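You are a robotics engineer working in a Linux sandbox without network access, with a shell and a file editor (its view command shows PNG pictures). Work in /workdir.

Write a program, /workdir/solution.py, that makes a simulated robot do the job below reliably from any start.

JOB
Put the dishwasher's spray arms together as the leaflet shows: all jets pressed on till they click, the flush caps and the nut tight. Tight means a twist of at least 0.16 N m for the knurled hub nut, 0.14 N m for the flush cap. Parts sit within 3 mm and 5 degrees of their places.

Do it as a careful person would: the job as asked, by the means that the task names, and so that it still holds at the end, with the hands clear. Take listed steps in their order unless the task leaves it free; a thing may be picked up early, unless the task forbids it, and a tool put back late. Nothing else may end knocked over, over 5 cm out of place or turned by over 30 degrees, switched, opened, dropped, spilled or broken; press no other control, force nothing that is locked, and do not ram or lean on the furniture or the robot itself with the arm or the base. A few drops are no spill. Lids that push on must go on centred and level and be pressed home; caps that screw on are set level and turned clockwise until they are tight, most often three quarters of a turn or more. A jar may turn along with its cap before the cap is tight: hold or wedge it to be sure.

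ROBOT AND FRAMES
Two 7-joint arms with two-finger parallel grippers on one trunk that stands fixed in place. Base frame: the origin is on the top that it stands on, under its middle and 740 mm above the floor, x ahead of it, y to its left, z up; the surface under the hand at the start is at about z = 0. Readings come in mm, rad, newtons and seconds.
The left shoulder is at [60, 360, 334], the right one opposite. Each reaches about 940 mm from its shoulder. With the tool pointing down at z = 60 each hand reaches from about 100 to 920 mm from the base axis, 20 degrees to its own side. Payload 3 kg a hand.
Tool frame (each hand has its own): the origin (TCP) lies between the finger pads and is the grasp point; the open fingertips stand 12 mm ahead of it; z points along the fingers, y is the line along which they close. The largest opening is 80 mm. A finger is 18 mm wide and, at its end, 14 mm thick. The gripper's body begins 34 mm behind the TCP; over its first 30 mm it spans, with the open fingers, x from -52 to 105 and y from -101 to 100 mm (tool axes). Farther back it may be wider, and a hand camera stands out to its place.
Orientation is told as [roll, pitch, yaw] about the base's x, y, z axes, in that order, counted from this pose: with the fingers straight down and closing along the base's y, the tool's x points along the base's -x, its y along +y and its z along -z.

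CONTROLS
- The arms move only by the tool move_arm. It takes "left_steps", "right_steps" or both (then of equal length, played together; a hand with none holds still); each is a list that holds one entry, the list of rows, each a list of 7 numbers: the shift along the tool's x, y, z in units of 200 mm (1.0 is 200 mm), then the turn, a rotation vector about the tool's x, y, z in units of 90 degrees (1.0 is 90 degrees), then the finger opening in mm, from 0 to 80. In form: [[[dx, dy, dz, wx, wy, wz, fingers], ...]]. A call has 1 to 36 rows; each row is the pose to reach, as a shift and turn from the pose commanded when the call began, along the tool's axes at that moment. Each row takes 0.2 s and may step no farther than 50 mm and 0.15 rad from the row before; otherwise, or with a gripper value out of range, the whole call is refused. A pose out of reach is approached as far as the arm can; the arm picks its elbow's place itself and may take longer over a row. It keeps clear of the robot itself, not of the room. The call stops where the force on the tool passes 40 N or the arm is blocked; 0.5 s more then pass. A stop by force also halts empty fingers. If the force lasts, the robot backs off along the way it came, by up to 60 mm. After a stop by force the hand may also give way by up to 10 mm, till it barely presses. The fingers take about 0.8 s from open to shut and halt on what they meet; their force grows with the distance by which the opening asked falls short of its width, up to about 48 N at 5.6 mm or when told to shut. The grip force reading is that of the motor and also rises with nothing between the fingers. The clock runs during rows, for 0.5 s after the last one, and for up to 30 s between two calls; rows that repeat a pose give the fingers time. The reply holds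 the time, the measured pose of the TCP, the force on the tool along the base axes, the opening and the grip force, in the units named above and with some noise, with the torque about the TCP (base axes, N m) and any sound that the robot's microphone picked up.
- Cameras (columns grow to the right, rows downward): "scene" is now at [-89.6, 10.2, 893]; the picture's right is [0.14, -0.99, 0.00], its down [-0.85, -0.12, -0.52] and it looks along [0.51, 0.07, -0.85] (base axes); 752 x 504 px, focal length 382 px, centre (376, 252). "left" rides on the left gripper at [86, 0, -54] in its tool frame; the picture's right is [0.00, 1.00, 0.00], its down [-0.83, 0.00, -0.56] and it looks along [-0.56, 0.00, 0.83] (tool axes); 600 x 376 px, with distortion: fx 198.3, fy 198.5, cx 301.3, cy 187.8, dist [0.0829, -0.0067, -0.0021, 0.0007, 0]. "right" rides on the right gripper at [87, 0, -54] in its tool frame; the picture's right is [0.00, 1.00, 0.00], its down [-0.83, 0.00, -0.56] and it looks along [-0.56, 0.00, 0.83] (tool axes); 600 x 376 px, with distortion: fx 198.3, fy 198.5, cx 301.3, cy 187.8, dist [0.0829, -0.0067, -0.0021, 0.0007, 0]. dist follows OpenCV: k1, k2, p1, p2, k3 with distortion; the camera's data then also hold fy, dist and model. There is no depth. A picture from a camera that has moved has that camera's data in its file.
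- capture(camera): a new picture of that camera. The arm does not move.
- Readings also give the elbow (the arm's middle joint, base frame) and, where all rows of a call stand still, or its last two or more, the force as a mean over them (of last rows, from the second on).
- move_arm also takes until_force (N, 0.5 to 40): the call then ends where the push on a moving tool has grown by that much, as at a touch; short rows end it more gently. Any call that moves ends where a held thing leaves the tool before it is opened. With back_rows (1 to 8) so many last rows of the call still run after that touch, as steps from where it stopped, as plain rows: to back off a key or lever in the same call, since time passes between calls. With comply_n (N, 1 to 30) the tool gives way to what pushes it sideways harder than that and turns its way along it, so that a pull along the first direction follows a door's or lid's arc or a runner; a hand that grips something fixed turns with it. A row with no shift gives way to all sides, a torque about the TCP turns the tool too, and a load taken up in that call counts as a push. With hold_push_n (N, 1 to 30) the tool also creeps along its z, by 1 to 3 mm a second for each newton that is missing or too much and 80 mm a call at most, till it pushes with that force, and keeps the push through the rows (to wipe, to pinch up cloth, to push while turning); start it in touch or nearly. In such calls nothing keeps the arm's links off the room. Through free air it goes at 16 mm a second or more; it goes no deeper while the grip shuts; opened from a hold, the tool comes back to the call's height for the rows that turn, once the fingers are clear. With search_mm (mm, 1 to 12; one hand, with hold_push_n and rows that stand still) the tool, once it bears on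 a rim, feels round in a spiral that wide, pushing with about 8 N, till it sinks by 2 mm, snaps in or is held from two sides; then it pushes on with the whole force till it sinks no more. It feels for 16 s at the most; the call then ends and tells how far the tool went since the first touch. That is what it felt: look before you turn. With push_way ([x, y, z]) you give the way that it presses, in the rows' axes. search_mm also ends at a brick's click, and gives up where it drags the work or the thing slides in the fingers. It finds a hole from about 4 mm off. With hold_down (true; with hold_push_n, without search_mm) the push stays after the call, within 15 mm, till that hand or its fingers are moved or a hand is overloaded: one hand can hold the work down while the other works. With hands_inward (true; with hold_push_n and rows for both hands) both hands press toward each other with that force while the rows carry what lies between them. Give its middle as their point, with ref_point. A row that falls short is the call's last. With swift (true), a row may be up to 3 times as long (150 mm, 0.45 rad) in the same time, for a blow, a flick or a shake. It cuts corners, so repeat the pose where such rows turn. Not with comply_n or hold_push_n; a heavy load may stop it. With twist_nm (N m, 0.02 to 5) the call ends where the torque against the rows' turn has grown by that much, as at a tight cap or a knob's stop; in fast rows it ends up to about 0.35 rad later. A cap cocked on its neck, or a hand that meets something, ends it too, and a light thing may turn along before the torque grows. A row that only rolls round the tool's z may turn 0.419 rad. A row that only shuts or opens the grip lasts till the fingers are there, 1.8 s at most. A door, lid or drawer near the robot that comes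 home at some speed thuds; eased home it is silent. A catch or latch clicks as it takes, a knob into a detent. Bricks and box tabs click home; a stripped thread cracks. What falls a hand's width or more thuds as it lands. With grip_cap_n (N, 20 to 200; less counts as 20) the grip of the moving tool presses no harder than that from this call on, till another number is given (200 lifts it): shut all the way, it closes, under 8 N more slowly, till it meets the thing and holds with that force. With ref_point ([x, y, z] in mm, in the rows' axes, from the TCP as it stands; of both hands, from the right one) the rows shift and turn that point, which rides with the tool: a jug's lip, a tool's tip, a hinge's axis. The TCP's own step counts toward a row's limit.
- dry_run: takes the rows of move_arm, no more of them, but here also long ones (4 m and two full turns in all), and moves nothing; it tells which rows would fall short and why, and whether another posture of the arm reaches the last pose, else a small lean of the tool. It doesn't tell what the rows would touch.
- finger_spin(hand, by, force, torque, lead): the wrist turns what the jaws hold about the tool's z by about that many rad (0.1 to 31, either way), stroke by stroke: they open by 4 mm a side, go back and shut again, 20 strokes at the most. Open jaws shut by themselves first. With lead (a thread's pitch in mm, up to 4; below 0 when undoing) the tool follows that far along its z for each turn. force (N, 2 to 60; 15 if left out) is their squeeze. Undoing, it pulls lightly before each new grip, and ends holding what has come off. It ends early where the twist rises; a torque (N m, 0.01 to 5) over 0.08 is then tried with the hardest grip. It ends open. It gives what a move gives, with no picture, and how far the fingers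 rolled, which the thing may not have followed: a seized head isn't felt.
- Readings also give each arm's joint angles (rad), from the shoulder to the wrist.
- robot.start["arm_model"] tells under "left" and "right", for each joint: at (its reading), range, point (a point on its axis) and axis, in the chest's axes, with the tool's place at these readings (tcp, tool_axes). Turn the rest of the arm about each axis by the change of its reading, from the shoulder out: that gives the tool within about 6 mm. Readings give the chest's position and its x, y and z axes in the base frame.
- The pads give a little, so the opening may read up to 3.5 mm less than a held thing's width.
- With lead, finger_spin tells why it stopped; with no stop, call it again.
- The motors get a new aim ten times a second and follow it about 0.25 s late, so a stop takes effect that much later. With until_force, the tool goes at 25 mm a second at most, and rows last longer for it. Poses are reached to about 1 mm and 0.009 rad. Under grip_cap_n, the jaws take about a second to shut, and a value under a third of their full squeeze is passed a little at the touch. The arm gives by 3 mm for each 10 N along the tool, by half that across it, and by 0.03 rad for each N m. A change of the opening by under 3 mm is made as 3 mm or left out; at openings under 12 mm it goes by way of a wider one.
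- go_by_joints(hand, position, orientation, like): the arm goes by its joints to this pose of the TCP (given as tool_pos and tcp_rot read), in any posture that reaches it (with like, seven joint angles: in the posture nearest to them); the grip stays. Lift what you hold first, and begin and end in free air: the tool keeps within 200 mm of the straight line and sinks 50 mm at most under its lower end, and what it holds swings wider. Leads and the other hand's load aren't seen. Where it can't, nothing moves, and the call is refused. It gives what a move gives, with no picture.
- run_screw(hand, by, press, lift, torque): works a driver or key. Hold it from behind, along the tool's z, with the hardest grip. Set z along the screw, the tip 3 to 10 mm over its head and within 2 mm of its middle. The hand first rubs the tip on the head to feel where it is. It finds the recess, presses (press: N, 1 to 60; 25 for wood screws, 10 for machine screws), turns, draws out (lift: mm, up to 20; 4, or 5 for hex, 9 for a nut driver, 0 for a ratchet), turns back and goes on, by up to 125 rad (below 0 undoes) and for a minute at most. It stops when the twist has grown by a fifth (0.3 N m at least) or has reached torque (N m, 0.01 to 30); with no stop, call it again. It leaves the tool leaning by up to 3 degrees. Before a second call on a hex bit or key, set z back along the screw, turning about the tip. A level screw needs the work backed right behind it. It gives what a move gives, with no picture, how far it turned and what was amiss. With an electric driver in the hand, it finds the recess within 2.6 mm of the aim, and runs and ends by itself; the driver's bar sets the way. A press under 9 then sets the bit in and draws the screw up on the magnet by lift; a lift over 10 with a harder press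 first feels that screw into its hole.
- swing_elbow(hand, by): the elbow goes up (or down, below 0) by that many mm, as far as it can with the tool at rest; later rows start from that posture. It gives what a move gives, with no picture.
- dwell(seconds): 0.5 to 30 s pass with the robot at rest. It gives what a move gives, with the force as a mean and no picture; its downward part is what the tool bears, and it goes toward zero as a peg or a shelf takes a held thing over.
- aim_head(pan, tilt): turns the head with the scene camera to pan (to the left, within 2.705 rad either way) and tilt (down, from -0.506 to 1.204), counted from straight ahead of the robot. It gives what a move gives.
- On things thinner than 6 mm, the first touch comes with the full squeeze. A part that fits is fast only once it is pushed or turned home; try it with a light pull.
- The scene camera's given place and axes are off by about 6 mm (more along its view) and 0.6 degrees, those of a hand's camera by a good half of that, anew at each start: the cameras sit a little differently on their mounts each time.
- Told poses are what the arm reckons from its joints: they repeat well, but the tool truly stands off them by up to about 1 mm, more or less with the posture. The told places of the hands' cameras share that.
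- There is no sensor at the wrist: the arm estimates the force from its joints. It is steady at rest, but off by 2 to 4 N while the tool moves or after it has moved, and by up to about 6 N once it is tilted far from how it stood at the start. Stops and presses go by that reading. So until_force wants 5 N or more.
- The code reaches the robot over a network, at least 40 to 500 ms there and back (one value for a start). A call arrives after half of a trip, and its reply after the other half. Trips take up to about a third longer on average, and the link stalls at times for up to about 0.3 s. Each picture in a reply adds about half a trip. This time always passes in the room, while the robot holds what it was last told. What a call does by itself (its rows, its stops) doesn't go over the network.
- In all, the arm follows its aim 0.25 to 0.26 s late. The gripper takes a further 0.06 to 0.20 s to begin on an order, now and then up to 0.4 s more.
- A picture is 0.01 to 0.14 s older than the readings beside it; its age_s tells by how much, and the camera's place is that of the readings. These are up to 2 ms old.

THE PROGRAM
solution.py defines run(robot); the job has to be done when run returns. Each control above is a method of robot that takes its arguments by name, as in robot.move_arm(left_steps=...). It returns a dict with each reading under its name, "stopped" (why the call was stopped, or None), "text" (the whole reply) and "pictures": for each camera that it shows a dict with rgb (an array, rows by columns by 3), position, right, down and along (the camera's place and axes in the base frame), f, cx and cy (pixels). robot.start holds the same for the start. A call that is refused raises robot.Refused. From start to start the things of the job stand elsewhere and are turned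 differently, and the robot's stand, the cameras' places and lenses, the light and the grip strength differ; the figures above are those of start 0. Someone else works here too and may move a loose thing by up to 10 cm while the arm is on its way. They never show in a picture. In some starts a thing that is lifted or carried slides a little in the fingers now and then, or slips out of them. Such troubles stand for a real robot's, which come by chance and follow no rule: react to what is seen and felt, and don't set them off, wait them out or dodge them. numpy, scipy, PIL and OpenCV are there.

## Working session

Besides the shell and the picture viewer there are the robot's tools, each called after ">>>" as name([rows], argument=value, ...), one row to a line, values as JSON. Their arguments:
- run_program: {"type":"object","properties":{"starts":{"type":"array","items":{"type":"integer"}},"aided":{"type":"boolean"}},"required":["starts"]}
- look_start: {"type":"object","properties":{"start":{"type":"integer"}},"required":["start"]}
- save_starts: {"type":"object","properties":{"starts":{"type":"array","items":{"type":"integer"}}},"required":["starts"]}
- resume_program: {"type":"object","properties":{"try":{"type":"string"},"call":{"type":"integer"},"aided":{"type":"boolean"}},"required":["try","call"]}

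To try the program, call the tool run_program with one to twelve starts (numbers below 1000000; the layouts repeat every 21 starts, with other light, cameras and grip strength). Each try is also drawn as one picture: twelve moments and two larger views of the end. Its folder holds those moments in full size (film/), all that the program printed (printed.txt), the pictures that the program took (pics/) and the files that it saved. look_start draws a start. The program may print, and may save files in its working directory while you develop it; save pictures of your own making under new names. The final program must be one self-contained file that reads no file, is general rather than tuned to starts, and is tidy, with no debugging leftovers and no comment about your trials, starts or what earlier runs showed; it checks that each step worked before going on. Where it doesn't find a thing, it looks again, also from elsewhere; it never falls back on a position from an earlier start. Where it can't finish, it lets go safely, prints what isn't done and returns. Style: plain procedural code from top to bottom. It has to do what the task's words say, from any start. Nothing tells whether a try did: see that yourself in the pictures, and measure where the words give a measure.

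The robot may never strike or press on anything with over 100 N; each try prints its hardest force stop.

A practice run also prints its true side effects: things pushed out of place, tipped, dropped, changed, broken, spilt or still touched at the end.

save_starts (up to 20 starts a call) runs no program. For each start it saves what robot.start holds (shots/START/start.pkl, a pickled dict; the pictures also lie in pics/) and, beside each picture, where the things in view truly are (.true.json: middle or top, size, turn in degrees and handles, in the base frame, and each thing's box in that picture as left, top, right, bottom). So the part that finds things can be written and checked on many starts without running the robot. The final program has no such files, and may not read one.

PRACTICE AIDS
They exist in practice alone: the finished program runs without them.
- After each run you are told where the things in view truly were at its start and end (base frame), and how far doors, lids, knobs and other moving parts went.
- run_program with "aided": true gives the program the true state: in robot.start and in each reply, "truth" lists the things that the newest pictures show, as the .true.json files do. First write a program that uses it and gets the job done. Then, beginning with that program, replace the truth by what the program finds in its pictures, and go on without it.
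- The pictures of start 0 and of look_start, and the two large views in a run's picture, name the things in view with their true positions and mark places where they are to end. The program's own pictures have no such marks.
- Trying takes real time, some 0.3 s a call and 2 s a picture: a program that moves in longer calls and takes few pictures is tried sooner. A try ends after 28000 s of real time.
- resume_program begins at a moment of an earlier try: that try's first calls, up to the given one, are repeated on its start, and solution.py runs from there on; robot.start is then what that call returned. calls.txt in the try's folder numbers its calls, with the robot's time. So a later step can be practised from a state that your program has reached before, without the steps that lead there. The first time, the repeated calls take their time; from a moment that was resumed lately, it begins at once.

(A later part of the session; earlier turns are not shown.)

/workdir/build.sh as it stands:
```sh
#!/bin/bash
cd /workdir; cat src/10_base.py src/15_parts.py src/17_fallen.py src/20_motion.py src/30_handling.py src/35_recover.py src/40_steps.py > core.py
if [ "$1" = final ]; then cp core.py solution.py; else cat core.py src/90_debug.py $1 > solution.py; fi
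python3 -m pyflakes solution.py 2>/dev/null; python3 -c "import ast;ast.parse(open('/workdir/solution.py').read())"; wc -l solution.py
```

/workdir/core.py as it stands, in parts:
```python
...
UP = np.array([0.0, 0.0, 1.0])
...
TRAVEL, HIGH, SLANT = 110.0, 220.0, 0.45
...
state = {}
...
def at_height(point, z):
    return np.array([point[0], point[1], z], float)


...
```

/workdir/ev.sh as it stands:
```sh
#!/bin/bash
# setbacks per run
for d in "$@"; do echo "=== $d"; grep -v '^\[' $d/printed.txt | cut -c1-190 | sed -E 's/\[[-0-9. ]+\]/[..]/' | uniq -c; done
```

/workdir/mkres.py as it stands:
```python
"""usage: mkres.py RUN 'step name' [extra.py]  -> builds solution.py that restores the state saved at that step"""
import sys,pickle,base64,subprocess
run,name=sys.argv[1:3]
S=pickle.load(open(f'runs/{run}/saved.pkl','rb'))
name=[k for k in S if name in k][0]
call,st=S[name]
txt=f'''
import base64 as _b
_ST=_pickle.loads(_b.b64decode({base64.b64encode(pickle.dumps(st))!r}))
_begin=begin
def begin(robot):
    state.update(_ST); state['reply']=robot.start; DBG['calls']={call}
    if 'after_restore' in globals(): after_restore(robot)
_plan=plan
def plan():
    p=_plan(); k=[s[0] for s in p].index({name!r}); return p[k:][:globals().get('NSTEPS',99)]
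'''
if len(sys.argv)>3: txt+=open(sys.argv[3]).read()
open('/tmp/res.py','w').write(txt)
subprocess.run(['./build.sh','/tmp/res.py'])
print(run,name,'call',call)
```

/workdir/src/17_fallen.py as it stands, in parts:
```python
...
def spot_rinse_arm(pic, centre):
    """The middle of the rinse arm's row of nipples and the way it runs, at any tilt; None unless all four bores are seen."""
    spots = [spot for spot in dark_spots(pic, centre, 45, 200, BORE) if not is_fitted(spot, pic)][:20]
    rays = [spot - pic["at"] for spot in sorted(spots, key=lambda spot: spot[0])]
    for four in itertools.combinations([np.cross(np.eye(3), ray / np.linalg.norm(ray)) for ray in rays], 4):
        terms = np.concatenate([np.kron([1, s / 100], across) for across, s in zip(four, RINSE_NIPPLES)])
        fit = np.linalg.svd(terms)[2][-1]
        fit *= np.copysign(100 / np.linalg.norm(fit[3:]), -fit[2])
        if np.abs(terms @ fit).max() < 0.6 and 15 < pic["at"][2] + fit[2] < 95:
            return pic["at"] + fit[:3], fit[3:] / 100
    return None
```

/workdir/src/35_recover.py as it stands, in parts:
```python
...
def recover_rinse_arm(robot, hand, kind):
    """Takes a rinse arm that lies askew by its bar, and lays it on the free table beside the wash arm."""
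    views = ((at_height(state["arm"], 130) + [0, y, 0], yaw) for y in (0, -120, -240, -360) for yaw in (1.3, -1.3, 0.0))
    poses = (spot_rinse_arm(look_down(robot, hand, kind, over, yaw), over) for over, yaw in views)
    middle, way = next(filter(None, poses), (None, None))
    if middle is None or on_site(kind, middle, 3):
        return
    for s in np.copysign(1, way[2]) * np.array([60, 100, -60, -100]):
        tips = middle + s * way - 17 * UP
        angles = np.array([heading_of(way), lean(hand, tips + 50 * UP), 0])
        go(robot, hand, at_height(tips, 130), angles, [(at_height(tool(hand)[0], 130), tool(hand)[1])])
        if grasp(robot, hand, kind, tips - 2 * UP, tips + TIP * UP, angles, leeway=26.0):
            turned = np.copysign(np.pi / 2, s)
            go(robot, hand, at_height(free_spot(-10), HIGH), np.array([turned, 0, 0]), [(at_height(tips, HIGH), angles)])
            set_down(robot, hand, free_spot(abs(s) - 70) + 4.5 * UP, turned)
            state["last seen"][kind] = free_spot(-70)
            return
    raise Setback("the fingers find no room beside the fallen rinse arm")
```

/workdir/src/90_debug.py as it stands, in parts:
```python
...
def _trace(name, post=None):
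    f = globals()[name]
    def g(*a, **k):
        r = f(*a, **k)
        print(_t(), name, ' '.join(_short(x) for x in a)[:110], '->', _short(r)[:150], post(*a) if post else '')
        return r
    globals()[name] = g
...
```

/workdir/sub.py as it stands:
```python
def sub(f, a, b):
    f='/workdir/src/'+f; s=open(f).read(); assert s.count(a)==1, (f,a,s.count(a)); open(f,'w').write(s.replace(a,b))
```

```bash
cd /workdir; python3 - <<'EOF'
from sub import sub
sub('17_fallen.py','''    rays = [spot - pic["at"] for spot in sorted(spots, key=lambda spot: spot[0])]
    for four in''','''    rays = [spot - pic["at"] for spot in sorted(spots, key=lambda spot: spot[0])]
    least, pose = 0.4, None
    for four in''')
sub('17_fallen.py','''        if np.abs(terms @ fit).max() < 0.6 and 15 < pic["at"][2] + fit[2] < 95:
            return pic["at"] + fit[:3], fit[3:] / 100
    return None''','''        miss = np.abs(terms @ fit).max()
        if miss < least and 18 < pic["at"][2] + fit[2] < 80 and abs(fit[5]) < 45:
            least, pose = miss, (pic["at"] + fit[:3], fit[3:] / 100)
    return pose''')
sub('35_recover.py','''    views = ((at_height(state["arm"], 130) + [0, y, 0], yaw) for y in (0, -120, -240, -360) for yaw in (1.3, -1.3, 0.0))''',
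'''    views = ((at_height(state["arm"], TRAVEL) + [0, y, 0], yaw) for y in range(40, -400, -60) for yaw in (1.3, -1.3))''')
sub('35_recover.py','tips = middle + s * way - 17 * UP','tips = middle + s * way - 19 * UP')
EOF
sed -n 388,403p runs/028_start60/printed.txt | cut -c1-200; sed -n 900,912p runs/028_start60/calls.txt | cut -c1-160
```

```text
[ 1258.6 #889] ===== put on the rinse arm (cpu 100)
[ 1264.3 #895] closer rinse arm [ 458.83 -194.35    0.  ] tri [ 457.39 -194.33    1.98] 0.12
[ 1267.8 #896] lower  right [ 458.83 -194.35   36.4 ] [-0.01  0.    0.  ] -> 1.10 p=[ 459.1 -193.6   37.5] F=[-1.5, -1.5, -1.4] Tz=0.08 w=48.0 gf=0.1
[ 1271.9 #900] lower  right [ 458.83 -194.35   20.9 ] [-0.01  0.    0.  ] -> -0.20 p=[ 458.9 -194.3   20.7] F=[0.7, -0.5, -1.9] Tz=0.2 w=48.0 gf=0.0
[ 1273.6 #901] fingers  right 0 -> None p=[ 458.9 -194.3   20.7] F=[1.3, -0.1, -2.0] Tz=0.17 w=39.8 gf=34.6
[ 1273.6 #901] grasp  right rinse arm [ 458.83 -194.35    0.  ] [ 458.83 -194.35   20.9 ] [-0.01  0.    0.  ] -> True 
[ 1274.7 #902] INJECT rinse arm row 8 of 9 from [ 458.2 -194.1  109.5]
put on the rinse arm: the rinse arm slipped out of the fingers
[ 1285.5 #906] locate_arm  right 0 -> ({..},{..}) arm=[460.3 124.5] 85.9
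[ 1288.2 #907] lower  right [460.32 124.47  66.4 ] [0. 0. 0.] -> 1.10 p=[460.7 124.5  67.5] F=[0.1, 1.0, 0.4] Tz=0.06 w=22.0 gf=0.1
[ 1290.4 #908] lower  right [460.32 124.47  56.4 ] [0. 0. 0.] -> 0.30 p=[460.2 125.5  56.7] F=[0.4, 1.6, 2.4] Tz=0.13 w=21.8 gf=0.1
[ 1290.4 #908] feel_top  right [460.32 124.47  48.  ] 22 -> -3.70 p=[460.2 125.5  56.7] F=[0.4, 1.6, 2.4] Tz=0.13 w=21.8 gf=0.1
put on the rinse arm: its top is -3.7 mm off the height it should have
[ 1348.5 #960] fit [439.8 118.5  54. ] [  2. 162.] score 0.25
[ 1348.5 #960] fit [447.   97.   33.3] [-137.  103.] score 0.23
[ 1348.5 #960] fit [461.5 141.7   3. ] [95. 89.] score 0.19
900 1271.9 s move_arm
901 1273.6 s move_arm
902 1274.7 s move_arm
903 1279.6 s move_arm
904 1282.5 s move_arm
905 1285.5 s move_arm
906 1285.5 s capture
907 1288.2 s move_arm
908 1290.4 s move_arm
909 1291.3 s move_arm
910 1294.3 s move_arm
911 1295.6 s move_arm
912 1295.7 s capture
```

```bash
cd /workdir; cat > /tmp/x.py <<'EOF'
def after_restore(robot):
    state["astray"].add("rinse arm"); state["last seen"]["rinse arm"] = np.array([460.,124,110]); DBG['calls']=904
    state['right']['width']=48
_trace('spot_rinse_arm'); _trace('recover_rinse_arm')
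EOF
python3 mkres.py 028_start60 "put on the rinse arm" /tmp/x.py
```

```text
1393 solution.py
028_start60 put on the rinse arm call 889
```

>>> resume_program(try="028_start60", call=904, aided=true)

```text
start 60: the program ran to its end; ended at 1830 s after 420 calls; force stops 1, the hardest at 40 N; side effects: none; picture: runs/029_start60/film.png
truly, at the start (base frame, mm): wash arm middle [462.0, 121.0, 34.0], turned -95.0 degrees; hub seal middle [343.0, -269.0, 14.0], turned -91.0 degrees; rinse arm middle [456.0, -194.0, 15.0], turned -91.0 degrees; bearing washer middle [397.0, -270.0, 14.0], turned -91.0 degrees; knurled hub nut middle [455.0, -271.0, 11.0], turned -91.0 degrees; blue wash jet middle [353.0, 527.0, 13.0], turned -94.0 degrees; blue wash jet middle [467.0, 420.0, 13.0], turned 102.0 degrees; blue wash jet middle [410.0, 523.0, 13.0], turned -94.0 degrees; blue wash jet middle [341.0, 422.0, 13.0], turned -101.0 degrees; blue wash jet middle [467.0, 518.0, 13.0], turned -94.0 degrees; blue wash jet middle [563.0, 333.0, 9.0], turned 56.0 degrees; flush cap middle [515.0, -272.0, 11.0], turned -91.0 degrees; flush cap middle [573.0, -273.0, 11.0], turned -91.0 degrees; red rinse jet middle [525.0, 514.0, 13.0], turned -94.0 degrees; white rinse jet middle [392.0, 436.0, 13.0], turned -7.0 degrees; white rinse jet middle [582.0, 510.0, 13.0], turned -94.0 degrees
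truly, at the end (base frame, mm): wash arm middle [463.0, 120.0, 34.0], turned -94.0 degrees; rinse arm middle [463.0, 120.0, 43.0], turned 85.0 degrees; bearing washer middle [463.0, 120.0, 50.0], turned -95.0 degrees; knurled hub nut middle [463.0, 120.0, 59.0], turned -93.0 degrees; blue wash jet middle [455.0, 8.0, 29.0], turned -94.0 degrees; blue wash jet middle [467.0, 189.0, 29.0], turned 102.0 degrees; blue wash jet middle [452.0, -34.0, 29.0], turned -94.0 degrees; blue wash jet middle [458.0, 50.0, 29.0], turned -100.0 degrees; blue wash jet middle [470.0, 231.0, 29.0], turned -94.0 degrees; blue wash jet middle [473.0, 273.0, 29.0], turned -64.0 degrees; flush cap middle [448.0, -88.0, 27.0], turned -92.0 degrees; flush cap middle [477.0, 327.0, 27.0], turned -91.0 degrees; red rinse jet middle [339.0, 130.0, 56.0], turned -95.0 degrees; white rinse jet middle [391.0, 125.0, 56.0], turned -7.0 degrees; white rinse jet middle [534.0, 114.0, 56.0], turned -94.0 degrees; red rinse jet middle [586.0, 110.0, 56.0], turned 159.0 degrees
truly, parts that move: burger press plunger slides from 0 (shut) to 85 (open) mm: -0 at the start, -0 to -0 on the way, -0 at the end
ard': 'snap'} [587.3, 109.3, 64.3] [-6.6, 3.4, 27.5] 17.0
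[ 1762.3 #1271] press  left {'left': '1.00', 'right': '0.98'} -> True p=[587.2 110.1  65.3] F=[0.0, 0.2, 0.2] Tz=0.02 w=17.0 gf=35.0
[ 1763.7 #1272] fingers  left 25.00 -> None p=[587.1 110.   66.4] F=[2.5, 0.4, 0.6] Tz=-0.12 w=25.0 gf=0.1
[ 1768.8 #1276] locate_arm  left 0 -> ({..},{..}) arm=[462.7 120. ] 86.2
[ 1771.2 #1278] ===== press on the red jet at -124 mm (cpu 8)
[ 1775.3 #1281] locate_arm  left 0 -> ({..},{..}) arm=[462.9 119.9] 86.2
[ 1782.8 #1289] closer red jet [524.79 514.36   4.  ] tri [524.37 514.35   4.6 ] 0.12
[ 1785.9 #1290] lower  left [524.79 514.36  41.4 ] [0. 0. 0.] -> 0.10 p=[525.2 513.7  41.5] F=[2.0, -0.3, 1.6] Tz=0.03 w=25.0 gf=0.0
[ 1788.8 #1295] closer red jet [524.79 514.36   4.  ] tri [524.39 514.36   4.57] 0.11
[ 1790.8 #1296] lower  left [524.79 514.36  20.9 ] [0. 0. 0.] -> -0.20 p=[524.8 514.4  20.7] F=[0.2, -3.2, 1.1] Tz=0.11 w=25.0 gf=0.0
[ 1791.8 #1297] fingers  left 0 -> None p=[524.8 514.5  20.7] F=[0.3, -3.2, 1.1] Tz=0.11 w=17.5 gf=35.3
[ 1791.8 #1297] grasp  left red jet [524.79 514.36   4.  ] [524.79 514.36  20.9 ] [0. 0. 0.] -> True 
[ 1796.8 #1300] HELD red rinse jet true-assumed [ 0.  -0.6  0.5] tilt 0
[ 1796.8 #1300] locate_arm  left 0 -> ({..},{..}) arm=[462.7 120.1] 86.2
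[ 1799.1 #1302] HELD red rinse jet true-assumed [-0.2  0.   0.2] tilt 0
[ 1799.1 #1302] check_load {..} left -> [0.1  0.06] 
[ 1805.8 #1305] lower  right [591.79 117.53  81.91] [0.   0.2  0.45] -> 0.69 p=[591.6 117.5  82.6] F=[-0.2, -1.4, -0.7] Tz=0.17 w=0.0 gf=23.9
[ 1808.8 #1306] lower  left [339.14 129.78  74.7 ] [0. 0. 0.] -> -0.70 p=[339.  129.3  74. ] F=[2.5, 0.1, 1.8] Tz=-0.29 w=17.5 gf=35.0
[ 1809.5 #1308] HELD red rinse jet true-assumed [-0.1 -0.1 -0.8] tilt 0
[ 1811.2 #1309] lower  left [339.14 129.78  65.7 ] [0. 0. 0.] -> -0.30 p=[339.5 130.   65.4] F=[1.4, -1.2, 2.2] Tz=-0.11 w=17.5 gf=35.1
[ 1813.5 #1312] EVENT {'heard': 'snap'} [339.8, 129.0, 64.2] [-1.5, 0.8, 16.5] 17.5
[ 1814.2 #1313] press  left {'left': '1.00', 'right': '0.98'} -> True p=[340.  130.   65.5] F=[3.7, -1.2, 1.3] Tz=-0.24 w=17.5 gf=34.7
[ 1815.1 #1314] fingers  left 25.50 -> None p=[339.7 129.9  65.3] F=[1.9, -0.1, 1.0] Tz=-0.17 w=25.5 gf=0.0
[ 1820.2 #1318] locate_arm  left 0 -> ({..},{..}) arm=[462.7 120. ] 86.2
[ 1827.6 #1323] JOINTS left [0.026, -0.344, -0.672, 2.686, -0.316, 0.757, -0.38] -> [-0.639, -0.279, 0.023, 2.698, 0.002, 0.723, -0.616] [382.5, 589.7, 220.1] None
The spray arms are assembled.
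```

```bash
cd /workdir; ./ev.sh runs/029_*; grep -v "lower\|fingers\|HELD\|locate_arm" runs/029_start60/printed.txt | head -60 | cut -c1-230
```

```text
=== runs/029_start60
      1 put on the rinse arm: its top is -3.6 mm off the height it should have
      1 The spray arms are assembled.
[ 1282.5 #904] ===== put on the rinse arm (cpu 1)
[ 1291.5 #909] feel_top  right [460.14 124.35  48.  ] 22 -> -3.60 p=[460.8 124.7  56.8] F=[-1.4, 0.9, 0.3] Tz=0.09 w=21.5 gf=0.1
put on the rinse arm: its top is -3.6 mm off the height it should have
[ 1300.2 #914] spot_rinse_arm {..} [460.14 164.35 110.  ] -> None 
[ 1305.0 #916] spot_rinse_arm {..} [460.14 164.35 110.  ] -> None 
[ 1309.7 #918] spot_rinse_arm {..} [460.14 104.35 110.  ] -> ([444.56  78.77  50.64],[ 0.99 -0.08  0.08]) 
[ 1319.8 #921] grasp  right rinse arm [504.15  73.82  34.61] [504.15  73.82  49.01] [-0.08  0.    0.  ] -> True 
[ 1335.7 #927] recover_rinse_arm  right rinse arm -> None 
[ 1340.8 #933] closer rinse arm [328.34  53.62   0.  ] tri [329.1   53.5   -0.81] 0.21
[ 1349.8 #939] grasp  right rinse arm [328.34  53.62   0.  ] [328.34  53.62  20.9 ] [-1.57  0.    0.  ] -> True 
[ 1355.0 #942] check_load {..} right -> [-0.42 -0.35] 
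[ 1371.1 #954] feel_top  right [460.77 119.04  48.  ] 22 -> -0.30 p=[461.3 118.7  60.1] F=[-0.2, -0.6, 0.2] Tz=0.18 w=21.5 gf=0.1
[ 1372.1 #955] ===== put on the washer (cpu 3)
[ 1376.5 #959] SWING right [1.292, -0.124, -0.915, 2.805, -0.237, 0.421, 0.6] -> [1.29, -0.124, -0.915, 2.805, -0.237, 0.421, 0.6] [400.3, -203.6, 129.8]
[ 1379.1 #962] SWING right [1.396, -0.024, -0.845, 2.723, -0.042, 0.435, 0.585] -> [1.396, -0.024, -0.843, 2.723, -0.04, 0.433, 0.583] [400.4, -146.1, 130.7]
[ 1381.2 #964] closer washer [ 396.47 -270.16   12.  ] tri [ 396.02 -270.19   12.94] 0.17
[ 1384.7 #966] closer washer [ 396.47 -270.16   12.  ] tri [ 396.07 -270.22   12.83] 0.18
[ 1387.9 #968] grasp  right washer [ 396.47 -270.16   12.  ] [ 396.47 -270.16   24.4 ] [0. 0. 0.] -> True 
[ 1390.2 #970] SWING right [1.168, -0.115, -0.979, 2.878, -0.288, 0.346, 0.464] -> [1.166, -0.113, -0.979, 2.878, -0.286, 0.346, 0.463] [396.4, -269.9, 109.9]
[ 1393.9 #972] check_load {..} right -> [ 0.07 -0.93] 
[ 1407.9 #983] feel_top  right [460.86 119.42  52.  ] 22 -> 0.20 p=[461.2 119.4  64.6] F=[0.0, -1.1, -1.6] Tz=0.05 w=22.2 gf=0.0
[ 1408.8 #984] ===== put on the hub nut (cpu 4)
[ 1412.2 #987] SWING right [1.26, -0.122, -0.881, 2.806, -0.232, 0.419, 0.592] -> [1.26, -0.12, -0.88, 2.805, -0.232, 0.422, 0.595] [400.7, -203.3, 130.2]
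[ 1414.1 #990] SWING right [1.365, -0.017, -0.805, 2.721, -0.04, 0.433, 0.597] -> [1.365, -0.019, -0.805, 2.723, -0.038, 0.431, 0.593] [399.5, -144.4, 130.1]
[ 1415.4 #992] closer hub nut [ 454.39 -270.48    4.  ] tri [ 453.62 -270.51    5.06] 0.17
[ 1421.6 #998] closer hub nut [ 454.39 -270.48    4.  ] tri [ 453.67 -270.52    4.93] 0.15
[ 1424.6 #1000] grasp  right hub nut [ 454.39 -270.48    4.  ] [ 454.39 -270.48   20.4 ] [0. 0. 0.] -> True 
[ 1426.6 #1002] SWING right [1.234, 0.106, -0.963, 2.705, 0.239, 0.393, 0.056] -> [1.232, 0.106, -0.962, 2.705, 0.241, 0.391, 0.056] [454.5, -270.2, 110.0]
[ 1429.6 #1004] check_load {..} right -> [1.51 0.04] 
[ 1442.2 #1016] feel_top  right [461.54 119.59  74.  ] 22 -> -0.30 p=[461.4 120.1  86.1] F=[2.8, -1.0, -0.3] Tz=0.01 w=22.2 gf=0.1
[ 1443.1 #1017] ===== tighten the hub nut (cpu 5)
[ 1449.1 #1020] JOINTS right [0.817, -0.752, -0.88, 2.862, -0.705, 0.953, 0.555] -> [-0.031, -0.531, 0.075, 2.909, 0.052, 0.763, -0.007] [383.7, -349.6, 220.0] None
[ 1584.3 #1114] EVENT {'stopped': 'stopped in row 3 (right hand): the torque grew by the amount asked; the commanded pose is now the measured one'} [462.1, 119.4, 70.2] [0.0, -3.6, 0.3] 33.2
[ 1599.8 #1133] twist_tight  right 0.11 -> True p=[461.3 120.3  69.9] F=[0.5, -0.8, -0.2] Tz=0.13 w=32.5 gf=35.2
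[ 1611.5 #1140] feel_top  right [461.99 120.06  66.  ] 22 -> 0.20 p=[462.6 120.5  78.6] F=[1.5, -0.3, 0.2] Tz=0.05 w=22.5 gf=0.0
[ 1612.4 #1141] ===== press on the white jet at -72 mm (cpu 5)
[ 1625.0 #1152] closer white jet [392.33 436.02   4.  ] tri [391.8  435.96   4.67] 0.16
[ 1629.5 #1156] closer white jet [392.33 436.02   4.  ] tri [391.82 435.98   4.62] 0.16
[ 1632.6 #1158] grasp  left white jet [392.33 436.02   4.  ] [392.33 436.02  20.9 ] [0. 0. 0.] -> True 
[ 1637.4 #1163] check_load {..} left -> [ 0.28 -0.  ] 
[ 1654.0 #1174] EVENT {'heard': 'snap'} [390.6, 124.2, 64.1] [-2.7, 3.6, 24.8] 17.5
[ 1654.8 #1175] press  left {'left': '1.00', 'right': '0.57'} -> True p=[390.  124.8  65.4] F=[1.0, 0.8, 0.8] Tz=-0.04 w=17.5 gf=34.8
[ 1661.9 #1182] ===== press on the white jet at 72 mm (cpu 6)
[ 1675.5 #1197] closer white jet [582.07 509.85   4.  ] tri [581.51 509.86   4.78] 0.06
[ 1680.2 #1201] closer white jet [582.07 509.85   4.  ] tri [581.45 509.84   4.89] 0.08
[ 1683.3 #1203] grasp  left white jet [582.07 509.85   4.  ] [582.07 509.85  20.9 ] [0. 0. 0.] -> True 
[ 1688.6 #1208] check_load {..} left -> [0.1  0.04] 
[ 1703.8 #1219] EVENT {'heard': 'snap'} [535.0, 114.2, 64.2] [-6.9, 4.4, 22.3] 17.5
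[ 1705.3 #1220] press  left {'left': '1.00', 'right': '0.57'} -> True p=[534.7 114.   65.2] F=[0.8, 1.1, -1.0] Tz=-0.18 w=17.5 gf=35.0
[ 1712.9 #1227] ===== press on the red jet at 124 mm (cpu 7)
[ 1727.6 #1242] closer red jet [534.88 442.09   4.  ] tri [534.65 442.06   4.51] 0.12
[ 1732.1 #1246] closer red jet [534.88 442.09   4.  ] tri [534.82 442.11   4.21] 0.12
[ 1735.3 #1248] grasp  left red jet [534.88 442.09   4.  ] [534.88 442.09  20.9 ] [0. 0. 0.] -> True 
[ 1741.1 #1253] check_load {..} left -> [ 0.65 -0.3 ] 
[ 1760.8 #1270] EVENT {'heard': 'snap'} [587.3, 109.3, 64.3] [-6.6, 3.4, 27.5] 17.0
[ 1762.3 #1271] press  left {'left': '1.00', 'right': '0.98'} -> True p=[587.2 110.1  65.3] F=[0.0, 0.2, 0.2] Tz=0.02 w=17.0 gf=35.0
[ 1771.2 #1278] ===== press on the red jet at -124 mm (cpu 8)
[ 1782.8 #1289] closer red jet [524.79 514.36   4.  ] tri [524.37 514.35   4.6 ] 0.12
[ 1788.8 #1295] closer red jet [524.79 514.36   4.  ] tri [524.39 514.36   4.57] 0.11
[ 1791.8 #1297] grasp  left red jet [524.79 514.36   4.  ] [524.79 514.36  20.9 ] [0. 0. 0.] -> True 
```

View /workdir/runs/029_start60/film.png

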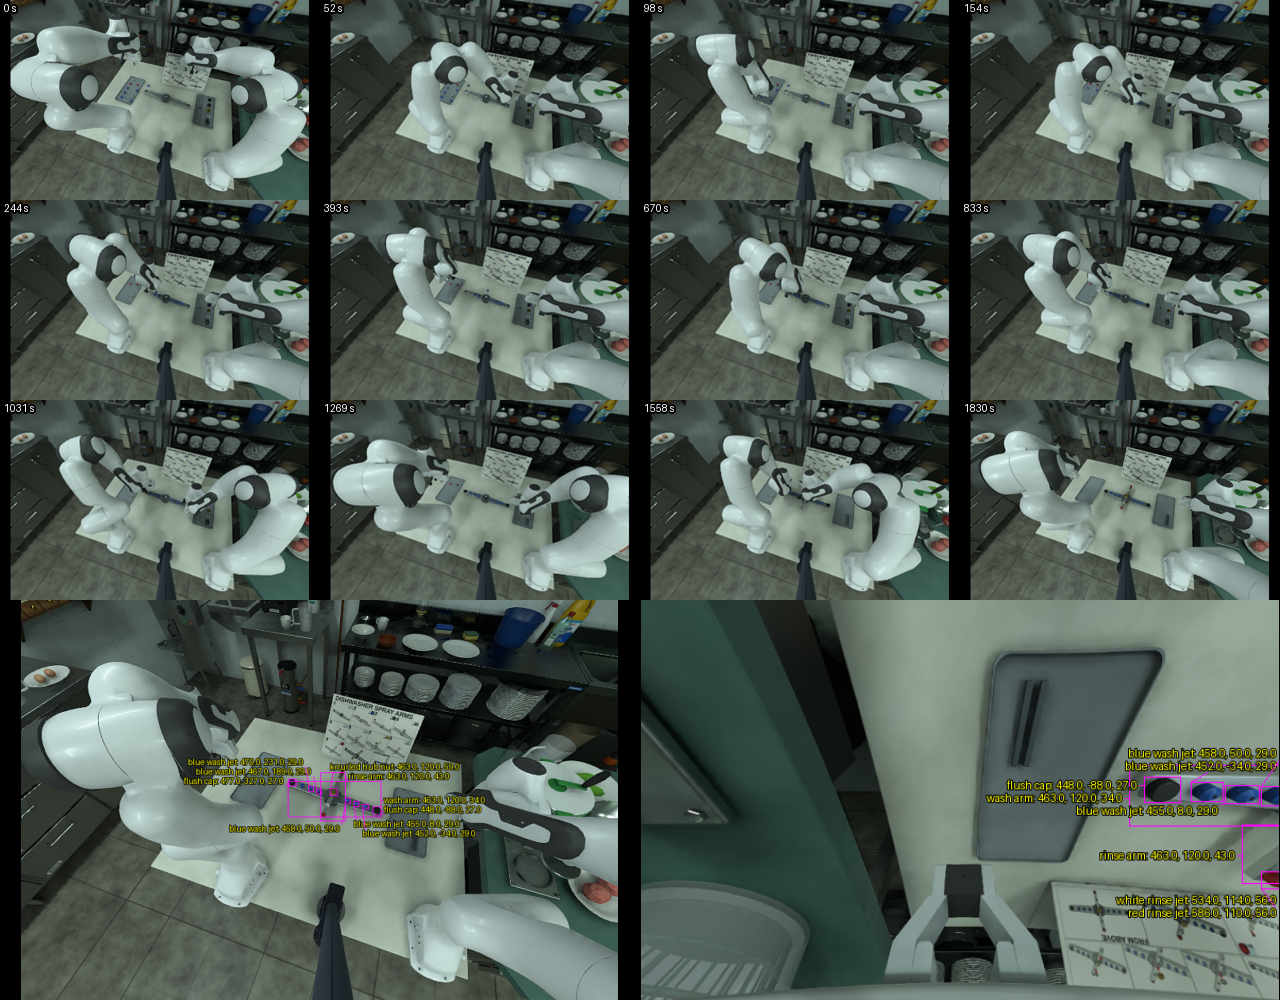

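```bash
cd /workdir; grep -n "===== put on the right flush cap" -A22 runs/028_start47/printed.txt | cut -c1-200 | head -40; grep -n "===== put on the left flush cap" -A14 runs/028_start61/printed.txt | cut -c1-200; grep "force on\|40 N\|passed" runs/028_start60/printed.txt | cut -c1-300 | head
```

```text
117:[  305.8 #244] ===== put on the right flush cap (cpu 13)
118-[  318.3 #257] closer flush cap [ 528.21 -359.78    4.  ] tri [ 527.51 -359.74    4.93] 0.15
119-[  322.0 #258] lower  right [ 528.21 -359.78   38.4 ] [0. 0. 0.] -> -0.60 p=[ 527.7 -359.9   37.8] F=[0.4, 0.0, 0.3] Tz=0.01 w=39.6 gf=0.1
120-[  325.6 #263] closer flush cap [ 528.21 -359.78    4.  ] tri [ 527.59 -359.74    4.65] 0.16
121-[  328.0 #264] lower  right [ 528.21 -359.78   19.4 ] [0. 0. 0.] -> -0.00 p=[ 527.7 -360.1   19.4] F=[0.6, 1.8, 1.9] Tz=-0.01 w=39.6 gf=0.1
122-[  329.1 #265] fingers  right 0 -> None p=[ 527.6 -359.2   19.4] F=[0.1, 1.1, 1.6] Tz=0.01 w=30.7 gf=41.8
123-[  329.1 #265] grasp  right flush cap [ 528.21 -359.78    4.  ] [ 528.21 -359.78   19.4 ] [0. 0. 0.] -> True 
124-[  330.4 #266] INJECT flush cap row 2 of 6 from [ 527.1 -360.1  110.5]
125-put on the right flush cap: the flush cap slipped out of the fingers
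126-[  338.2 #270] locate_arm  right -208 -> ({..},{-154: '[ 431.   -110.65   37.  ]', -112: '[432.06 -68.34  37.  ]', -70: '[433.14 -25.93  37.  ]'}) arm=[434.9  43.7] 88.6
127-[  341.8 #271] lower  right [ 429.64 -164.28   56.4 ] [0. 0. 0.] -> 0.80 p=[ 430.6 -164.3   57.2] F=[0.7, 1.7, 2.8] Tz=-0.11 w=22.1 gf=0.0
128-[  344.1 #272] lower  right [ 429.64 -164.28   46.4 ] [0. 0. 0.] -> 0.30 p=[ 428.8 -164.3   46.7] F=[-0.3, 0.0, 2.8] Tz=-0.17 w=22.1 gf=0.0
129-[  344.1 #272] feel_top  right [ 429.64 -164.28   38.  ] 22 -> -3.70 p=[ 428.8 -164.3   46.7] F=[-0.3, 0.0, 2.8] Tz=-0.17 w=22.1 gf=0.0
130-put on the right flush cap: its top is -3.7 mm off the height it should have
131-[  409.5 #324] fit [ 465.2 -199.8    7.3] [-106.  179.] score 0.75
132-[  409.5 #324] fit [ 428.6 -159.8   22. ] [ 95. 100.] score 0.31
133-[  409.5 #324] fit [ 449.1 -199.6   36.4] [ 97. 127.] score 0.23
134-[  409.5 #324] examine  right flush cap [ 466.   -201.34   12.  ] -> (([ 465.17 -199.78    7.27],[-0.01 -0.02 -1.  ])) TRUE []
135-[  420.9 #327] lower  right [ 465.17 -199.78   31.  ] [0. 0. 0.] -> 0.30 p=[ 465.1 -200.2   31.3] F=[1.0, -0.5, 2.0] Tz=0.03 w=38.9 gf=0.1
136-[  426.4 #332] lower  right [ 465.17 -199.78   15.38] [0. 0. 0.] -> -0.08 p=[ 465.3 -200.1   15.3] F=[0.1, 2.4, 1.9] Tz=0.11 w=38.9 gf=0.1
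137-[  427.5 #333] fingers  right 0 -> None p=[ 465.5 -200.1   15.5] F=[0.6, 2.1, 2.2] Tz=0.12 w=30.7 gf=40.5
138-[  427.5 #333] grasp  right flush cap [ 465.17 -199.78   -0.02] [ 465.17 -199.78   15.38] [0. 0. 0.] -> True 
139-[  436.1 #336] lower  right [301.69 -96.3   25.52] [0. 0. 0.] -> -0.42 p=[301.6 -96.3  25.1] F=[0.2, 1.1, 1.6] Tz=0.13 w=30.7 gf=40.6
190:[  564.0 #452] ===== put on the left flush cap (cpu 34)
191-[  570.3 #459] closer flush cap [ 590.11 -467.06    4.  ] tri [ 589.94 -467.07    4.15] 0.08
192-[  573.6 #460] lower  right [ 590.11 -467.06   38.4 ] [0. 0. 0.] -> 0.20 p=[ 590.7 -466.2   38.6] F=[0.9, -2.4, 0.2] Tz=0.1 w=39.4 gf=0.0
193-[  576.7 #465] closer flush cap [ 590.11 -467.06    4.  ] tri [ 589.33 -467.02    5.09] 0.21
194-[  578.9 #466] lower  right [ 590.11 -467.06   19.4 ] [0. 0. 0.] -> -0.10 p=[ 589.7 -467.2   19.3] F=[0.5, -1.8, 1.9] Tz=0.18 w=39.4 gf=0.1
195-[  579.8 #467] fingers  right 0 -> None p=[ 589.7 -467.    19. ] F=[0.4, -1.8, 1.4] Tz=0.19 w=30.7 gf=48.7
196-[  579.8 #467] grasp  right flush cap [ 590.11 -467.06    4.  ] [ 590.11 -467.06   19.4 ] [0. 0. 0.] -> True 
197-[  581.0 #468] INJECT flush cap row 2 of 12 from [ 589.3 -467.   109.9]
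198-put on the left flush cap: the flush cap slipped out of the fingers
199-[  592.0 #475] SWING right [0.271, -0.051, -0.803, 2.752, -0.103, 0.429, -0.436] -> [0.271, -0.051, -0.803, 2.754, -0.101, 0.428, -0.438] [401.1, -552.6, 129.2]
200-[  641.5 #520] SWING right [0.764, 0.412, -0.895, 2.435, 0.66, 0.534, -0.675] -> [0.318, 0.276, -0.485, 2.464, 0.297, 0.445, -0.426] [528.3, -459.1, 99.7]
201-[  644.1 #522] fit [ 527.6 -456.4    9.6] [157. 178.] score 0.75
202-[  644.1 #522] fit [ 504.5 -453.5   50.3] [19. 78.] score 0.23
203-[  644.1 #522] fit [ 520.  -442.    41.6] [-111.  110.] score 0.25
204-[  644.1 #522] examine  right flush cap [ 529.   -458.45   12.  ] -> (([ 527.6  -456.44    9.64],[-0.03  0.01 -1.  ])) TRUE [([527.0, -458.0, 11.0], 180)]
[  813.4 #569] EVENT {'stopped': 'stopped in row 16 (right hand): the force on the tool passed its limit at 40 N (the readings are from after the stop); the commanded pose is now the measured one'} [445.0, -83.6, 50.5] [2.6, -0.6, 0.3] 13.8
```

```bash
cd /workdir; cat > /tmp/x.py <<'EOF'
NSTEPS=2
def after_restore(robot):
    state["astray"].add("flush cap"); state["last seen"]["flush cap"] = np.array([430.,-164,110]); DBG['calls']=268
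    state['right']['width']=40
EOF
python3 mkres.py 028_start47 "put on the right flush cap" /tmp/x.py
```

```text
1393 solution.py
028_start47 put on the right flush cap call 244
```

>>> resume_program(try="028_start47", call=268, aided=true)

```text
start 47: the program ran to its end; ended at 3283 s after 1657 calls; force stops 22, the hardest at 40 N; side effects: none; picture: runs/030_start47/film.png
truly, at the start (base frame, mm): wash arm middle [436.0, 43.0, 34.0], turned -91.0 degrees; hub seal middle [356.0, -371.0, 14.0], turned -86.0 degrees; rinse arm middle [463.0, -286.0, 15.0], turned -86.0 degrees; bearing washer middle [410.0, -367.0, 14.0], turned -86.0 degrees; knurled hub nut middle [468.0, -363.0, 11.0], turned -86.0 degrees; blue wash jet middle [328.0, 416.0, 13.0], turned -90.0 degrees; blue wash jet middle [326.0, 333.0, 13.0], turned 78.0 degrees; blue wash jet middle [385.0, 416.0, 13.0], turned -90.0 degrees; blue wash jet middle [422.0, 350.0, 13.0], turned -66.0 degrees; blue wash jet middle [443.0, 417.0, 13.0], turned -90.0 degrees; blue wash jet middle [550.0, 202.0, 9.0], turned 48.0 degrees; flush cap middle [528.0, -359.0, 11.0], turned -86.0 degrees; flush cap middle [586.0, -355.0, 11.0], turned -86.0 degrees; red rinse jet middle [500.0, 417.0, 13.0], turned -90.0 degrees; white rinse jet middle [566.0, 325.0, 13.0], turned -30.0 degrees; white rinse jet middle [558.0, 417.0, 13.0], turned -90.0 degrees
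truly, at the end (base frame, mm): wash arm middle [435.0, 36.0, 34.0], turned -91.0 degrees; hub seal middle [356.0, -371.0, 14.0], turned -86.0 degrees; rinse arm middle [463.0, -286.0, 15.0], turned -86.0 degrees; bearing washer middle [410.0, -367.0, 14.0], turned -86.0 degrees; knurled hub nut middle [468.0, -363.0, 11.0], turned -86.0 degrees; blue wash jet middle [433.0, -76.0, 29.0], turned -89.0 degrees; blue wash jet middle [433.0, -34.0, 29.0], turned 78.0 degrees; blue wash jet middle [432.0, -118.0, 29.0], turned -90.0 degrees; blue wash jet middle [437.0, 106.0, 29.0], turned -66.0 degrees; blue wash jet middle [438.0, 148.0, 29.0], turned -89.0 degrees; blue wash jet middle [439.0, 190.0, 29.0], turned 49.0 degrees; flush cap middle [301.0, -97.0, 7.0], turned 98.0 degrees; flush cap middle [586.0, -355.0, 11.0], turned -86.0 degrees; red rinse jet middle [500.0, 417.0, 13.0], turned -90.0 degrees; white rinse jet middle [566.0, 325.0, 13.0], turned -30.0 degrees; white rinse jet middle [558.0, 417.0, 13.0], turned -90.0 degrees
hand): the force on the tool passed its limit at 40 N (the readings are from after the stop); the commanded pose is now the measured one'} [431.4, -178.9, 31.9] [0.4, -0.6, 0.7] 39.1
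[ 3235.1 #1897] lower  right [ 431.71 -178.59   24.11] [-0.61  0.    0.  ] -> 7.79 p=[ 431.6 -178.5   31.9] F=[1.0, -1.3, 0.2] Tz=0.06 w=39.1 gf=0.0
[ 3236.0 #1898] grasp  right flush cap [ 427.61 -175.74    8.71] [ 431.71 -178.59   24.11] [-0.61  0.    0.  ] -> False 
[ 3243.3 #1901] lower  right [ 430.46 -171.63   46.76] [0.96 0.   0.  ] -> -0.46 p=[ 430.3 -171.7   46.3] F=[-0.7, -0.4, -0.5] Tz=0.2 w=39.1 gf=0.2
[ 3245.4 #1902] EVENT {'stopped': 'stopped in row 7 (right hand): the force on the tool passed its limit at 40 N (the readings are from after the stop); the commanded pose is now the measured one'} [430.3, -171.9, 32.0] [-0.9, -0.9, 0.3] 39.1
[ 3246.6 #1903] EVENT {'stopped': 'stopped in row 3 (right hand): the force on the tool passed its limit at 40 N (the readings are from after the stop); the commanded pose is now the measured one'} [430.4, -171.7, 32.0] [-0.9, 2.0, -1.2] 39.1
[ 3246.6 #1903] lower  right [ 430.46 -171.63   24.11] [0.96 0.   0.  ] -> 7.89 p=[ 430.4 -171.7   32. ] F=[-0.9, 2.0, -1.2] Tz=-0.01 w=39.1 gf=0.1
[ 3247.5 #1904] grasp  right flush cap [ 427.61 -175.74    8.71] [ 430.46 -171.63   24.11] [0.96 0.   0.  ] -> False 
[ 3253.6 #1907] lower  right [ 432.53 -174.85   46.76] [0.18 0.   0.  ] -> -0.16 p=[ 431.6 -174.9   46.6] F=[-0.3, 0.5, 0.1] Tz=-0.03 w=39.1 gf=0.1
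[ 3260.0 #1912] lower  right [ 432.53 -174.85   24.11] [0.18 0.   0.  ] -> 7.89 p=[ 432.1 -174.9   32. ] F=[-0.5, -0.2, -0.7] Tz=0.02 w=39.1 gf=0.1
[ 3260.9 #1913] grasp  right flush cap [ 427.61 -175.74    8.71] [ 432.53 -174.85   24.11] [0.18 0.   0.  ] -> False 
[ 3268.2 #1916] lower  right [ 428.49 -180.66   46.76] [-1.39  0.    0.  ] -> -0.36 p=[ 428.2 -180.2   46.4] F=[-0.4, 1.0, 1.1] Tz=0.19 w=42.0 gf=0.0
[ 3273.5 #1920] lower  right [ 428.49 -180.66   24.11] [-1.39  0.    0.  ] -> 7.79 p=[ 428.7 -180.2   31.9] F=[-0.2, 0.6, 0.2] Tz=-0.12 w=42.0 gf=0.0
[ 3274.4 #1921] grasp  right flush cap [ 427.61 -175.74    8.71] [ 428.49 -180.66   24.11] [-1.39  0.    0.  ] -> False 
put on the right flush cap: the fingers find no room beside the fallen flush cap
[ 3283.0 #1925] JOINTS right [0.586, -0.716, -0.878, 2.848, -0.682, 0.93, 0.298] -> [-0.232, -0.503, 0.035, 2.889, 0.024, 0.763, -0.225] [383.4, -426.3, 219.8] None
Not done: put on the right flush cap; tighten the right flush cap
```

```bash
cd /workdir; ./ev.sh runs/030_*; grep -v "lower\|fingers\|HELD\|locate_arm\|SWING" runs/030_start47/printed.txt | head -90 | cut -c1-260
```

```text
=== runs/030_start47
      1 put on the right flush cap: its top is -3.9 mm off the height it should have
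      1 put on the right flush cap: the flush cap does not come to stand upright
      8 put on the right flush cap: the fingers find no room beside the fallen flush cap
      1 Not done: put on the right flush cap; tighten the right flush cap
[  336.2 #268] ===== put on the right flush cap (cpu 0)
[  343.9 #272] feel_top  right [ 429.31 -164.54   38.  ] 22 -> -3.90 p=[ 429.1 -164.6   46.5] F=[0.8, 0.7, 1.5] Tz=-0.21 w=22.1 gf=0.1
put on the right flush cap: its top is -3.9 mm off the height it should have
[  409.1 #325] fit [ 465.5 -199.1    6.3] [111. 177.] score 0.76
[  409.1 #325] fit [ 452.7 -197.9   41.2] [ 5. 95.] score 0.24
[  409.1 #325] fit [ 429.5 -167.5   19.6] [ 84. 167.] score 0.33
[  409.1 #325] examine  right flush cap [ 466.   -200.11   12.  ] -> (([ 465.52 -199.14    6.32],[-0.02  0.04 -1.  ])) TRUE []
[  424.1 #330] grasp  right flush cap [ 465.52 -199.14   -1.3 ] [ 465.52 -199.14   14.1 ] [0. 0. 0.] -> True 
[  436.6 #336] carry_clear  right flush cap [ 465.52 -199.14    6.32] [-0.02  0.04 -1.  ] -> None 
[  442.7 #339] JOINTS right [0.691, -0.805, -0.99, 2.833, -0.799, 0.997, 0.384] -> [-0.318, -0.503, 0.129, 2.889, 0.094, 0.747, -0.271] [385.8, -427.6, 220.0] None
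[  453.9 #345] fit [302.  -94.4   6.4] [135. 175.] score 0.77
[  453.9 #345] fit [ 297.2 -117.6   41.4] [134.  99.] score 0.25
[  453.9 #345] fit [291.2 -65.3  55.4] [-98.  64.] score 0.26
[  453.9 #345] examine  left flush cap [301.08 -96.56   0.  ] -> (([302.03 -94.44   6.39],[-0.06  0.07 -1.  ])) TRUE []
[  466.9 #349] grasp  left flush cap [298.37 -94.44   3.6 ] [298.37 -94.44  16.  ] [ 0.   -0.55  0.  ] -> True 
[  477.1 #353] turn_over  left flush cap [302.03 -94.44   6.39] [-0.06  0.07 -1.  ] -> None 
[  485.8 #359] fit [304.8 -95.5  17.6] [179.  96.] score 0.52
[  485.8 #359] fit [ 298.7 -119.4   57.2] [102.  64.] score 0.21
[  485.8 #359] fit [289.2 -69.6  56.9] [-175.   56.] score 0.26
[  485.8 #359] examine  left flush cap [301.08 -96.56   0.  ] -> (([304.8  -95.5   17.61],[-0.99  0.02 -0.11])) TRUE [([303.0, -95.0, 16.0], 95)]
[  503.3 #366] grasp  left flush cap [301.14 -95.44  11.18] [301.14 -95.44  23.58] [-0.01 -0.55 -0.01] -> True 
[  513.2 #370] turn_over  left flush cap [304.8  -95.5   17.61] [-0.99  0.02 -0.11] -> None 
[  522.0 #376] fit [302.  -96.2   6.5] [-23.  19.] score 0.5
[  522.0 #376] fit [ 293.2 -117.4   42. ] [97. 89.] score 0.25
[  522.0 #376] fit [ 344.9 -113.2   52.2] [ 6. 19.] score 0.26
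[  522.0 #376] examine  left flush cap [301.08 -96.56   0.  ] -> () TRUE [([301.0, -97.0, 7.0], 0)]
put on the right flush cap: the flush cap does not come to stand upright
[  534.4 #379] JOINTS left [0.29, -0.548, -0.799, 2.787, -0.531, 0.833, -0.047] -> [-0.518, -0.408, 0.08, 2.813, 0.037, 0.735, -0.466] [382.1, 514.2, 219.9] None
[  597.7 #431] fit [300.9 -97.3   5.7] [16. 16.] score 0.5
[  597.7 #431] fit [294.4 -79.8  33.1] [-88.  79.] score 0.23
[  597.7 #431] fit [ 292.8 -116.1   39.1] [118. 105.] score 0.24
[  597.7 #431] examine  right flush cap [295.   -88.61  12.  ] -> () TRUE [([301.0, -97.0, 7.0], 0)]
[  609.5 #433] JOINTS right [-0.019, -0.625, 0.939, 2.768, 0.661, 0.895, 0.361] -> [1.745, -0.642, -0.965, 2.768, -0.668, 0.895, 1.342] [295.4, -89.1, 220.3] None
[  622.3 #441] fit [ 585.5 -355.6    9.8] [-30.  11.] score 0.46
[  622.3 #441] fit [ 579.1 -340.3   37. ] [-80.  96.] score 0.26
[  622.3 #441] fit [ 574.3 -380.5   49.6] [ 97. 128.] score 0.25
[  622.3 #441] examine  right flush cap [ 578.5  -363.11   12.  ] -> (([ 585.46 -355.57    9.82],[ 0.16 -0.09  0.98])) TRUE [([586.0, -355.0, 11.0], 0)]
[  638.0 #447] fit [ 353.  -372.4   10.9] [-156.  131.] score 0.24
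[  638.0 #447] fit [ 328.6 -372.9   49.2] [-40.  67.] score 0.22
[  638.0 #447] fit [ 379.8 -409.5   64.6] [90. 62.] score 0.25
[  638.0 #447] examine  right flush cap [ 341.5  -376.61   12.  ] -> () TRUE []
[  654.7 #453] fit [ 428.5 -169.    18.1] [173. 158.] score 0.31
[  654.7 #453] fit [ 422.  -170.2   22.1] [-173.  131.] score 0.27
[  654.7 #453] fit [ 419.4 -145.7   37.5] [-178.   85.] score 0.23
[  654.7 #453] examine  right flush cap [ 436.5  -173.11   12.  ] -> () TRUE []
[  671.0 #459] fit [ 470.  -368.1    7.6] [43. 60.] score 0.28
[  671.0 #459] fit [ 421.1 -367.5   -0.5] [-154.  104.] score 0.26
[  671.0 #459] fit [ 484.  -350.8   18. ] [24. 22.] score 0.23
[  671.0 #459] examine  right flush cap [ 469.   -375.11   12.  ] -> () TRUE []
[  689.0 #466] fit [528.2 264.6   0.7] [-1. 75.] score 0.24
[  689.0 #466] fit [548.  304.8  57.9] [-51.  20.] score 0.3
[  689.0 #466] fit [513.2 308.3  64. ] [-157.   75.] score 0.23
[  689.0 #466] examine  left flush cap [526.   267.89  12.  ] -> () TRUE []
[  709.4 #474] fit [707.2 -72.8  54. ] [ 2. 10.] score 0.31
[  709.4 #474] fit [645.3 -87.8   7.2] [100.  54.] score 0.22
[  709.4 #474] fit [ 642.9 -115.2   40.8] [98. 55.] score 0.22
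[  709.4 #474] examine  right flush cap [ 659.5  -107.11   12.  ] -> () TRUE []
[  724.9 #480] fit [ 420.7 -369.5    7.5] [-6. 87.] score 0.25
[  724.9 #480] fit [ 451.3 -346.8   58. ] [-63.  15.] score 0.29
[  724.9 #480] fit [ 385.3 -374.2   -1. ] [-100.  118.] score 0.21
[  724.9 #480] examine  right flush cap [ 415.5  -375.11   12.  ] -> () TRUE []
[  741.2 #486] fit [435.9  44.9  24. ] [157.  91.] score 0.21
[  741.2 #486] fit [400.9  26.8  18.3] [-162.   99.] score 0.23
[  741.2 #486] fit [403.7 -25.3  47.9] [178. 107.] score 0.29
[  741.2 #486] examine  right flush cap [398.5   18.89  12.  ] -> () TRUE []
[  757.4 #492] fit [679.9  57.8  37.6] [-16.  19.] score 0.36
[  757.4 #492] fit [679.7  11.6  62. ] [-38.   7.] score 0.32
[  757.4 #492] fit [669.6  63.6  27. ] [-174.  101.] score 0.28
[  757.4 #492] examine  right flush cap [637.    26.89  12.  ] -> (([679.94  57.78  37.57],[ 0.31 -0.09  0.95])) TRUE []
[  789.2 #511] grasp  right flush cap [679.94  57.78  25.83] [679.94  57.78  41.23] [-0.27  0.    0.  ] -> False 
[  811.1 #523] grasp  right flush cap [679.94  57.78  25.83] [679.94  57.78  41.23] [1.3 0.  0. ] -> False 
[  822.3 #530] grasp  right flush cap [679.94  57.78  25.83] [679.94  57.78  41.23] [0.51 0.   0.  ] -> False 
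[  834.5 #536] grasp  right flush cap [679.94  57.78  25.83] [679.94  57.78  41.23] [-1.06  0.    0.  ] -> False 
[  847.7 #545] grasp  right flush cap [679.94  57.78  25.83] [675.13  59.13  41.23] [-0.27  0.    0.  ] -> False 
[  860.9 #553] grasp  right flush cap [679.94  57.78  25.83] [678.59  52.96  41.23] [1.3 0.  0. ] -> False 
[  875.0 #563] grasp  right flush cap [679.94  57.78  25.83] [675.58  55.33  41.23] [0.51 0.   0.  ] -> False 
[  887.3 #570] grasp  right flush cap [679.94  57.78  25.83] [677.49  62.14  41.23] [-1.06  0.    0.  ] -> False 
[  897.8 #576] grasp  right flush cap [679.94  57.78  25.83] [684.76  56.43  41.23] [-0.27  0.    0.  ] -> False 
[  912.9 #586] grasp  right flush cap [679.94  57.78  25.83] [681.29  62.59  41.23] [1.3 0.  0. ] -> False 
[  923.5 #592] grasp  right flush cap [679.94  57.78  25.83] [684.3   60.23  41.23] [0.51 0.   0.  ] -> False 
[  938.6 #602] grasp  right flush cap [679.94  57.78  25.83] [682.39  53.42  41.23] [-1.06  0.    0.  ] -> False 
[ 1011.6 #655] fit [300.9 -97.    6. ] [13. 16.] score 0.48
[ 1011.6 #655] fit [ 292.  -118.2   39.3] [123. 105.] score 0.24
[ 1011.6 #655] fit [334.5 -71.2  59.7] [-5. 10.] score 0.23
[ 1011.6 #655] examine  right flush cap [293.5  -90.11  12.  ] -> () TRUE [([301.0, -97.0, 7.0], 0)]
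[ 1023.5 #657] JOINTS right [0.126, -0.55, 0.799, 2.791, 0.532, 0.831, 0.463] -> [1.759, -0.663, -0.972, 2.773, -0.703, 0.918, 1.375] [293.2, -90.9, 220.3] None
[ 1034.6 #664] fit [ 585.9 -355.5   10.1] [ 9. 14.] score 0.49
[ 1034.6 #664] fit [ 579.2 -340.5   37.2] [-82.  96.] score 0.25
[ 1034.6 #664] fit [ 583.8 -382.4   52.4] [-9. 28.] score 0.25
[ 1034.6 #664] examine  right flush cap [ 578.5  -363.11   12.  ] -> (([ 585.92 -355.5    10.11],[0.24 0.04 0.97])) TRUE [([586.0, -355.0, 11.0], 0)]
```

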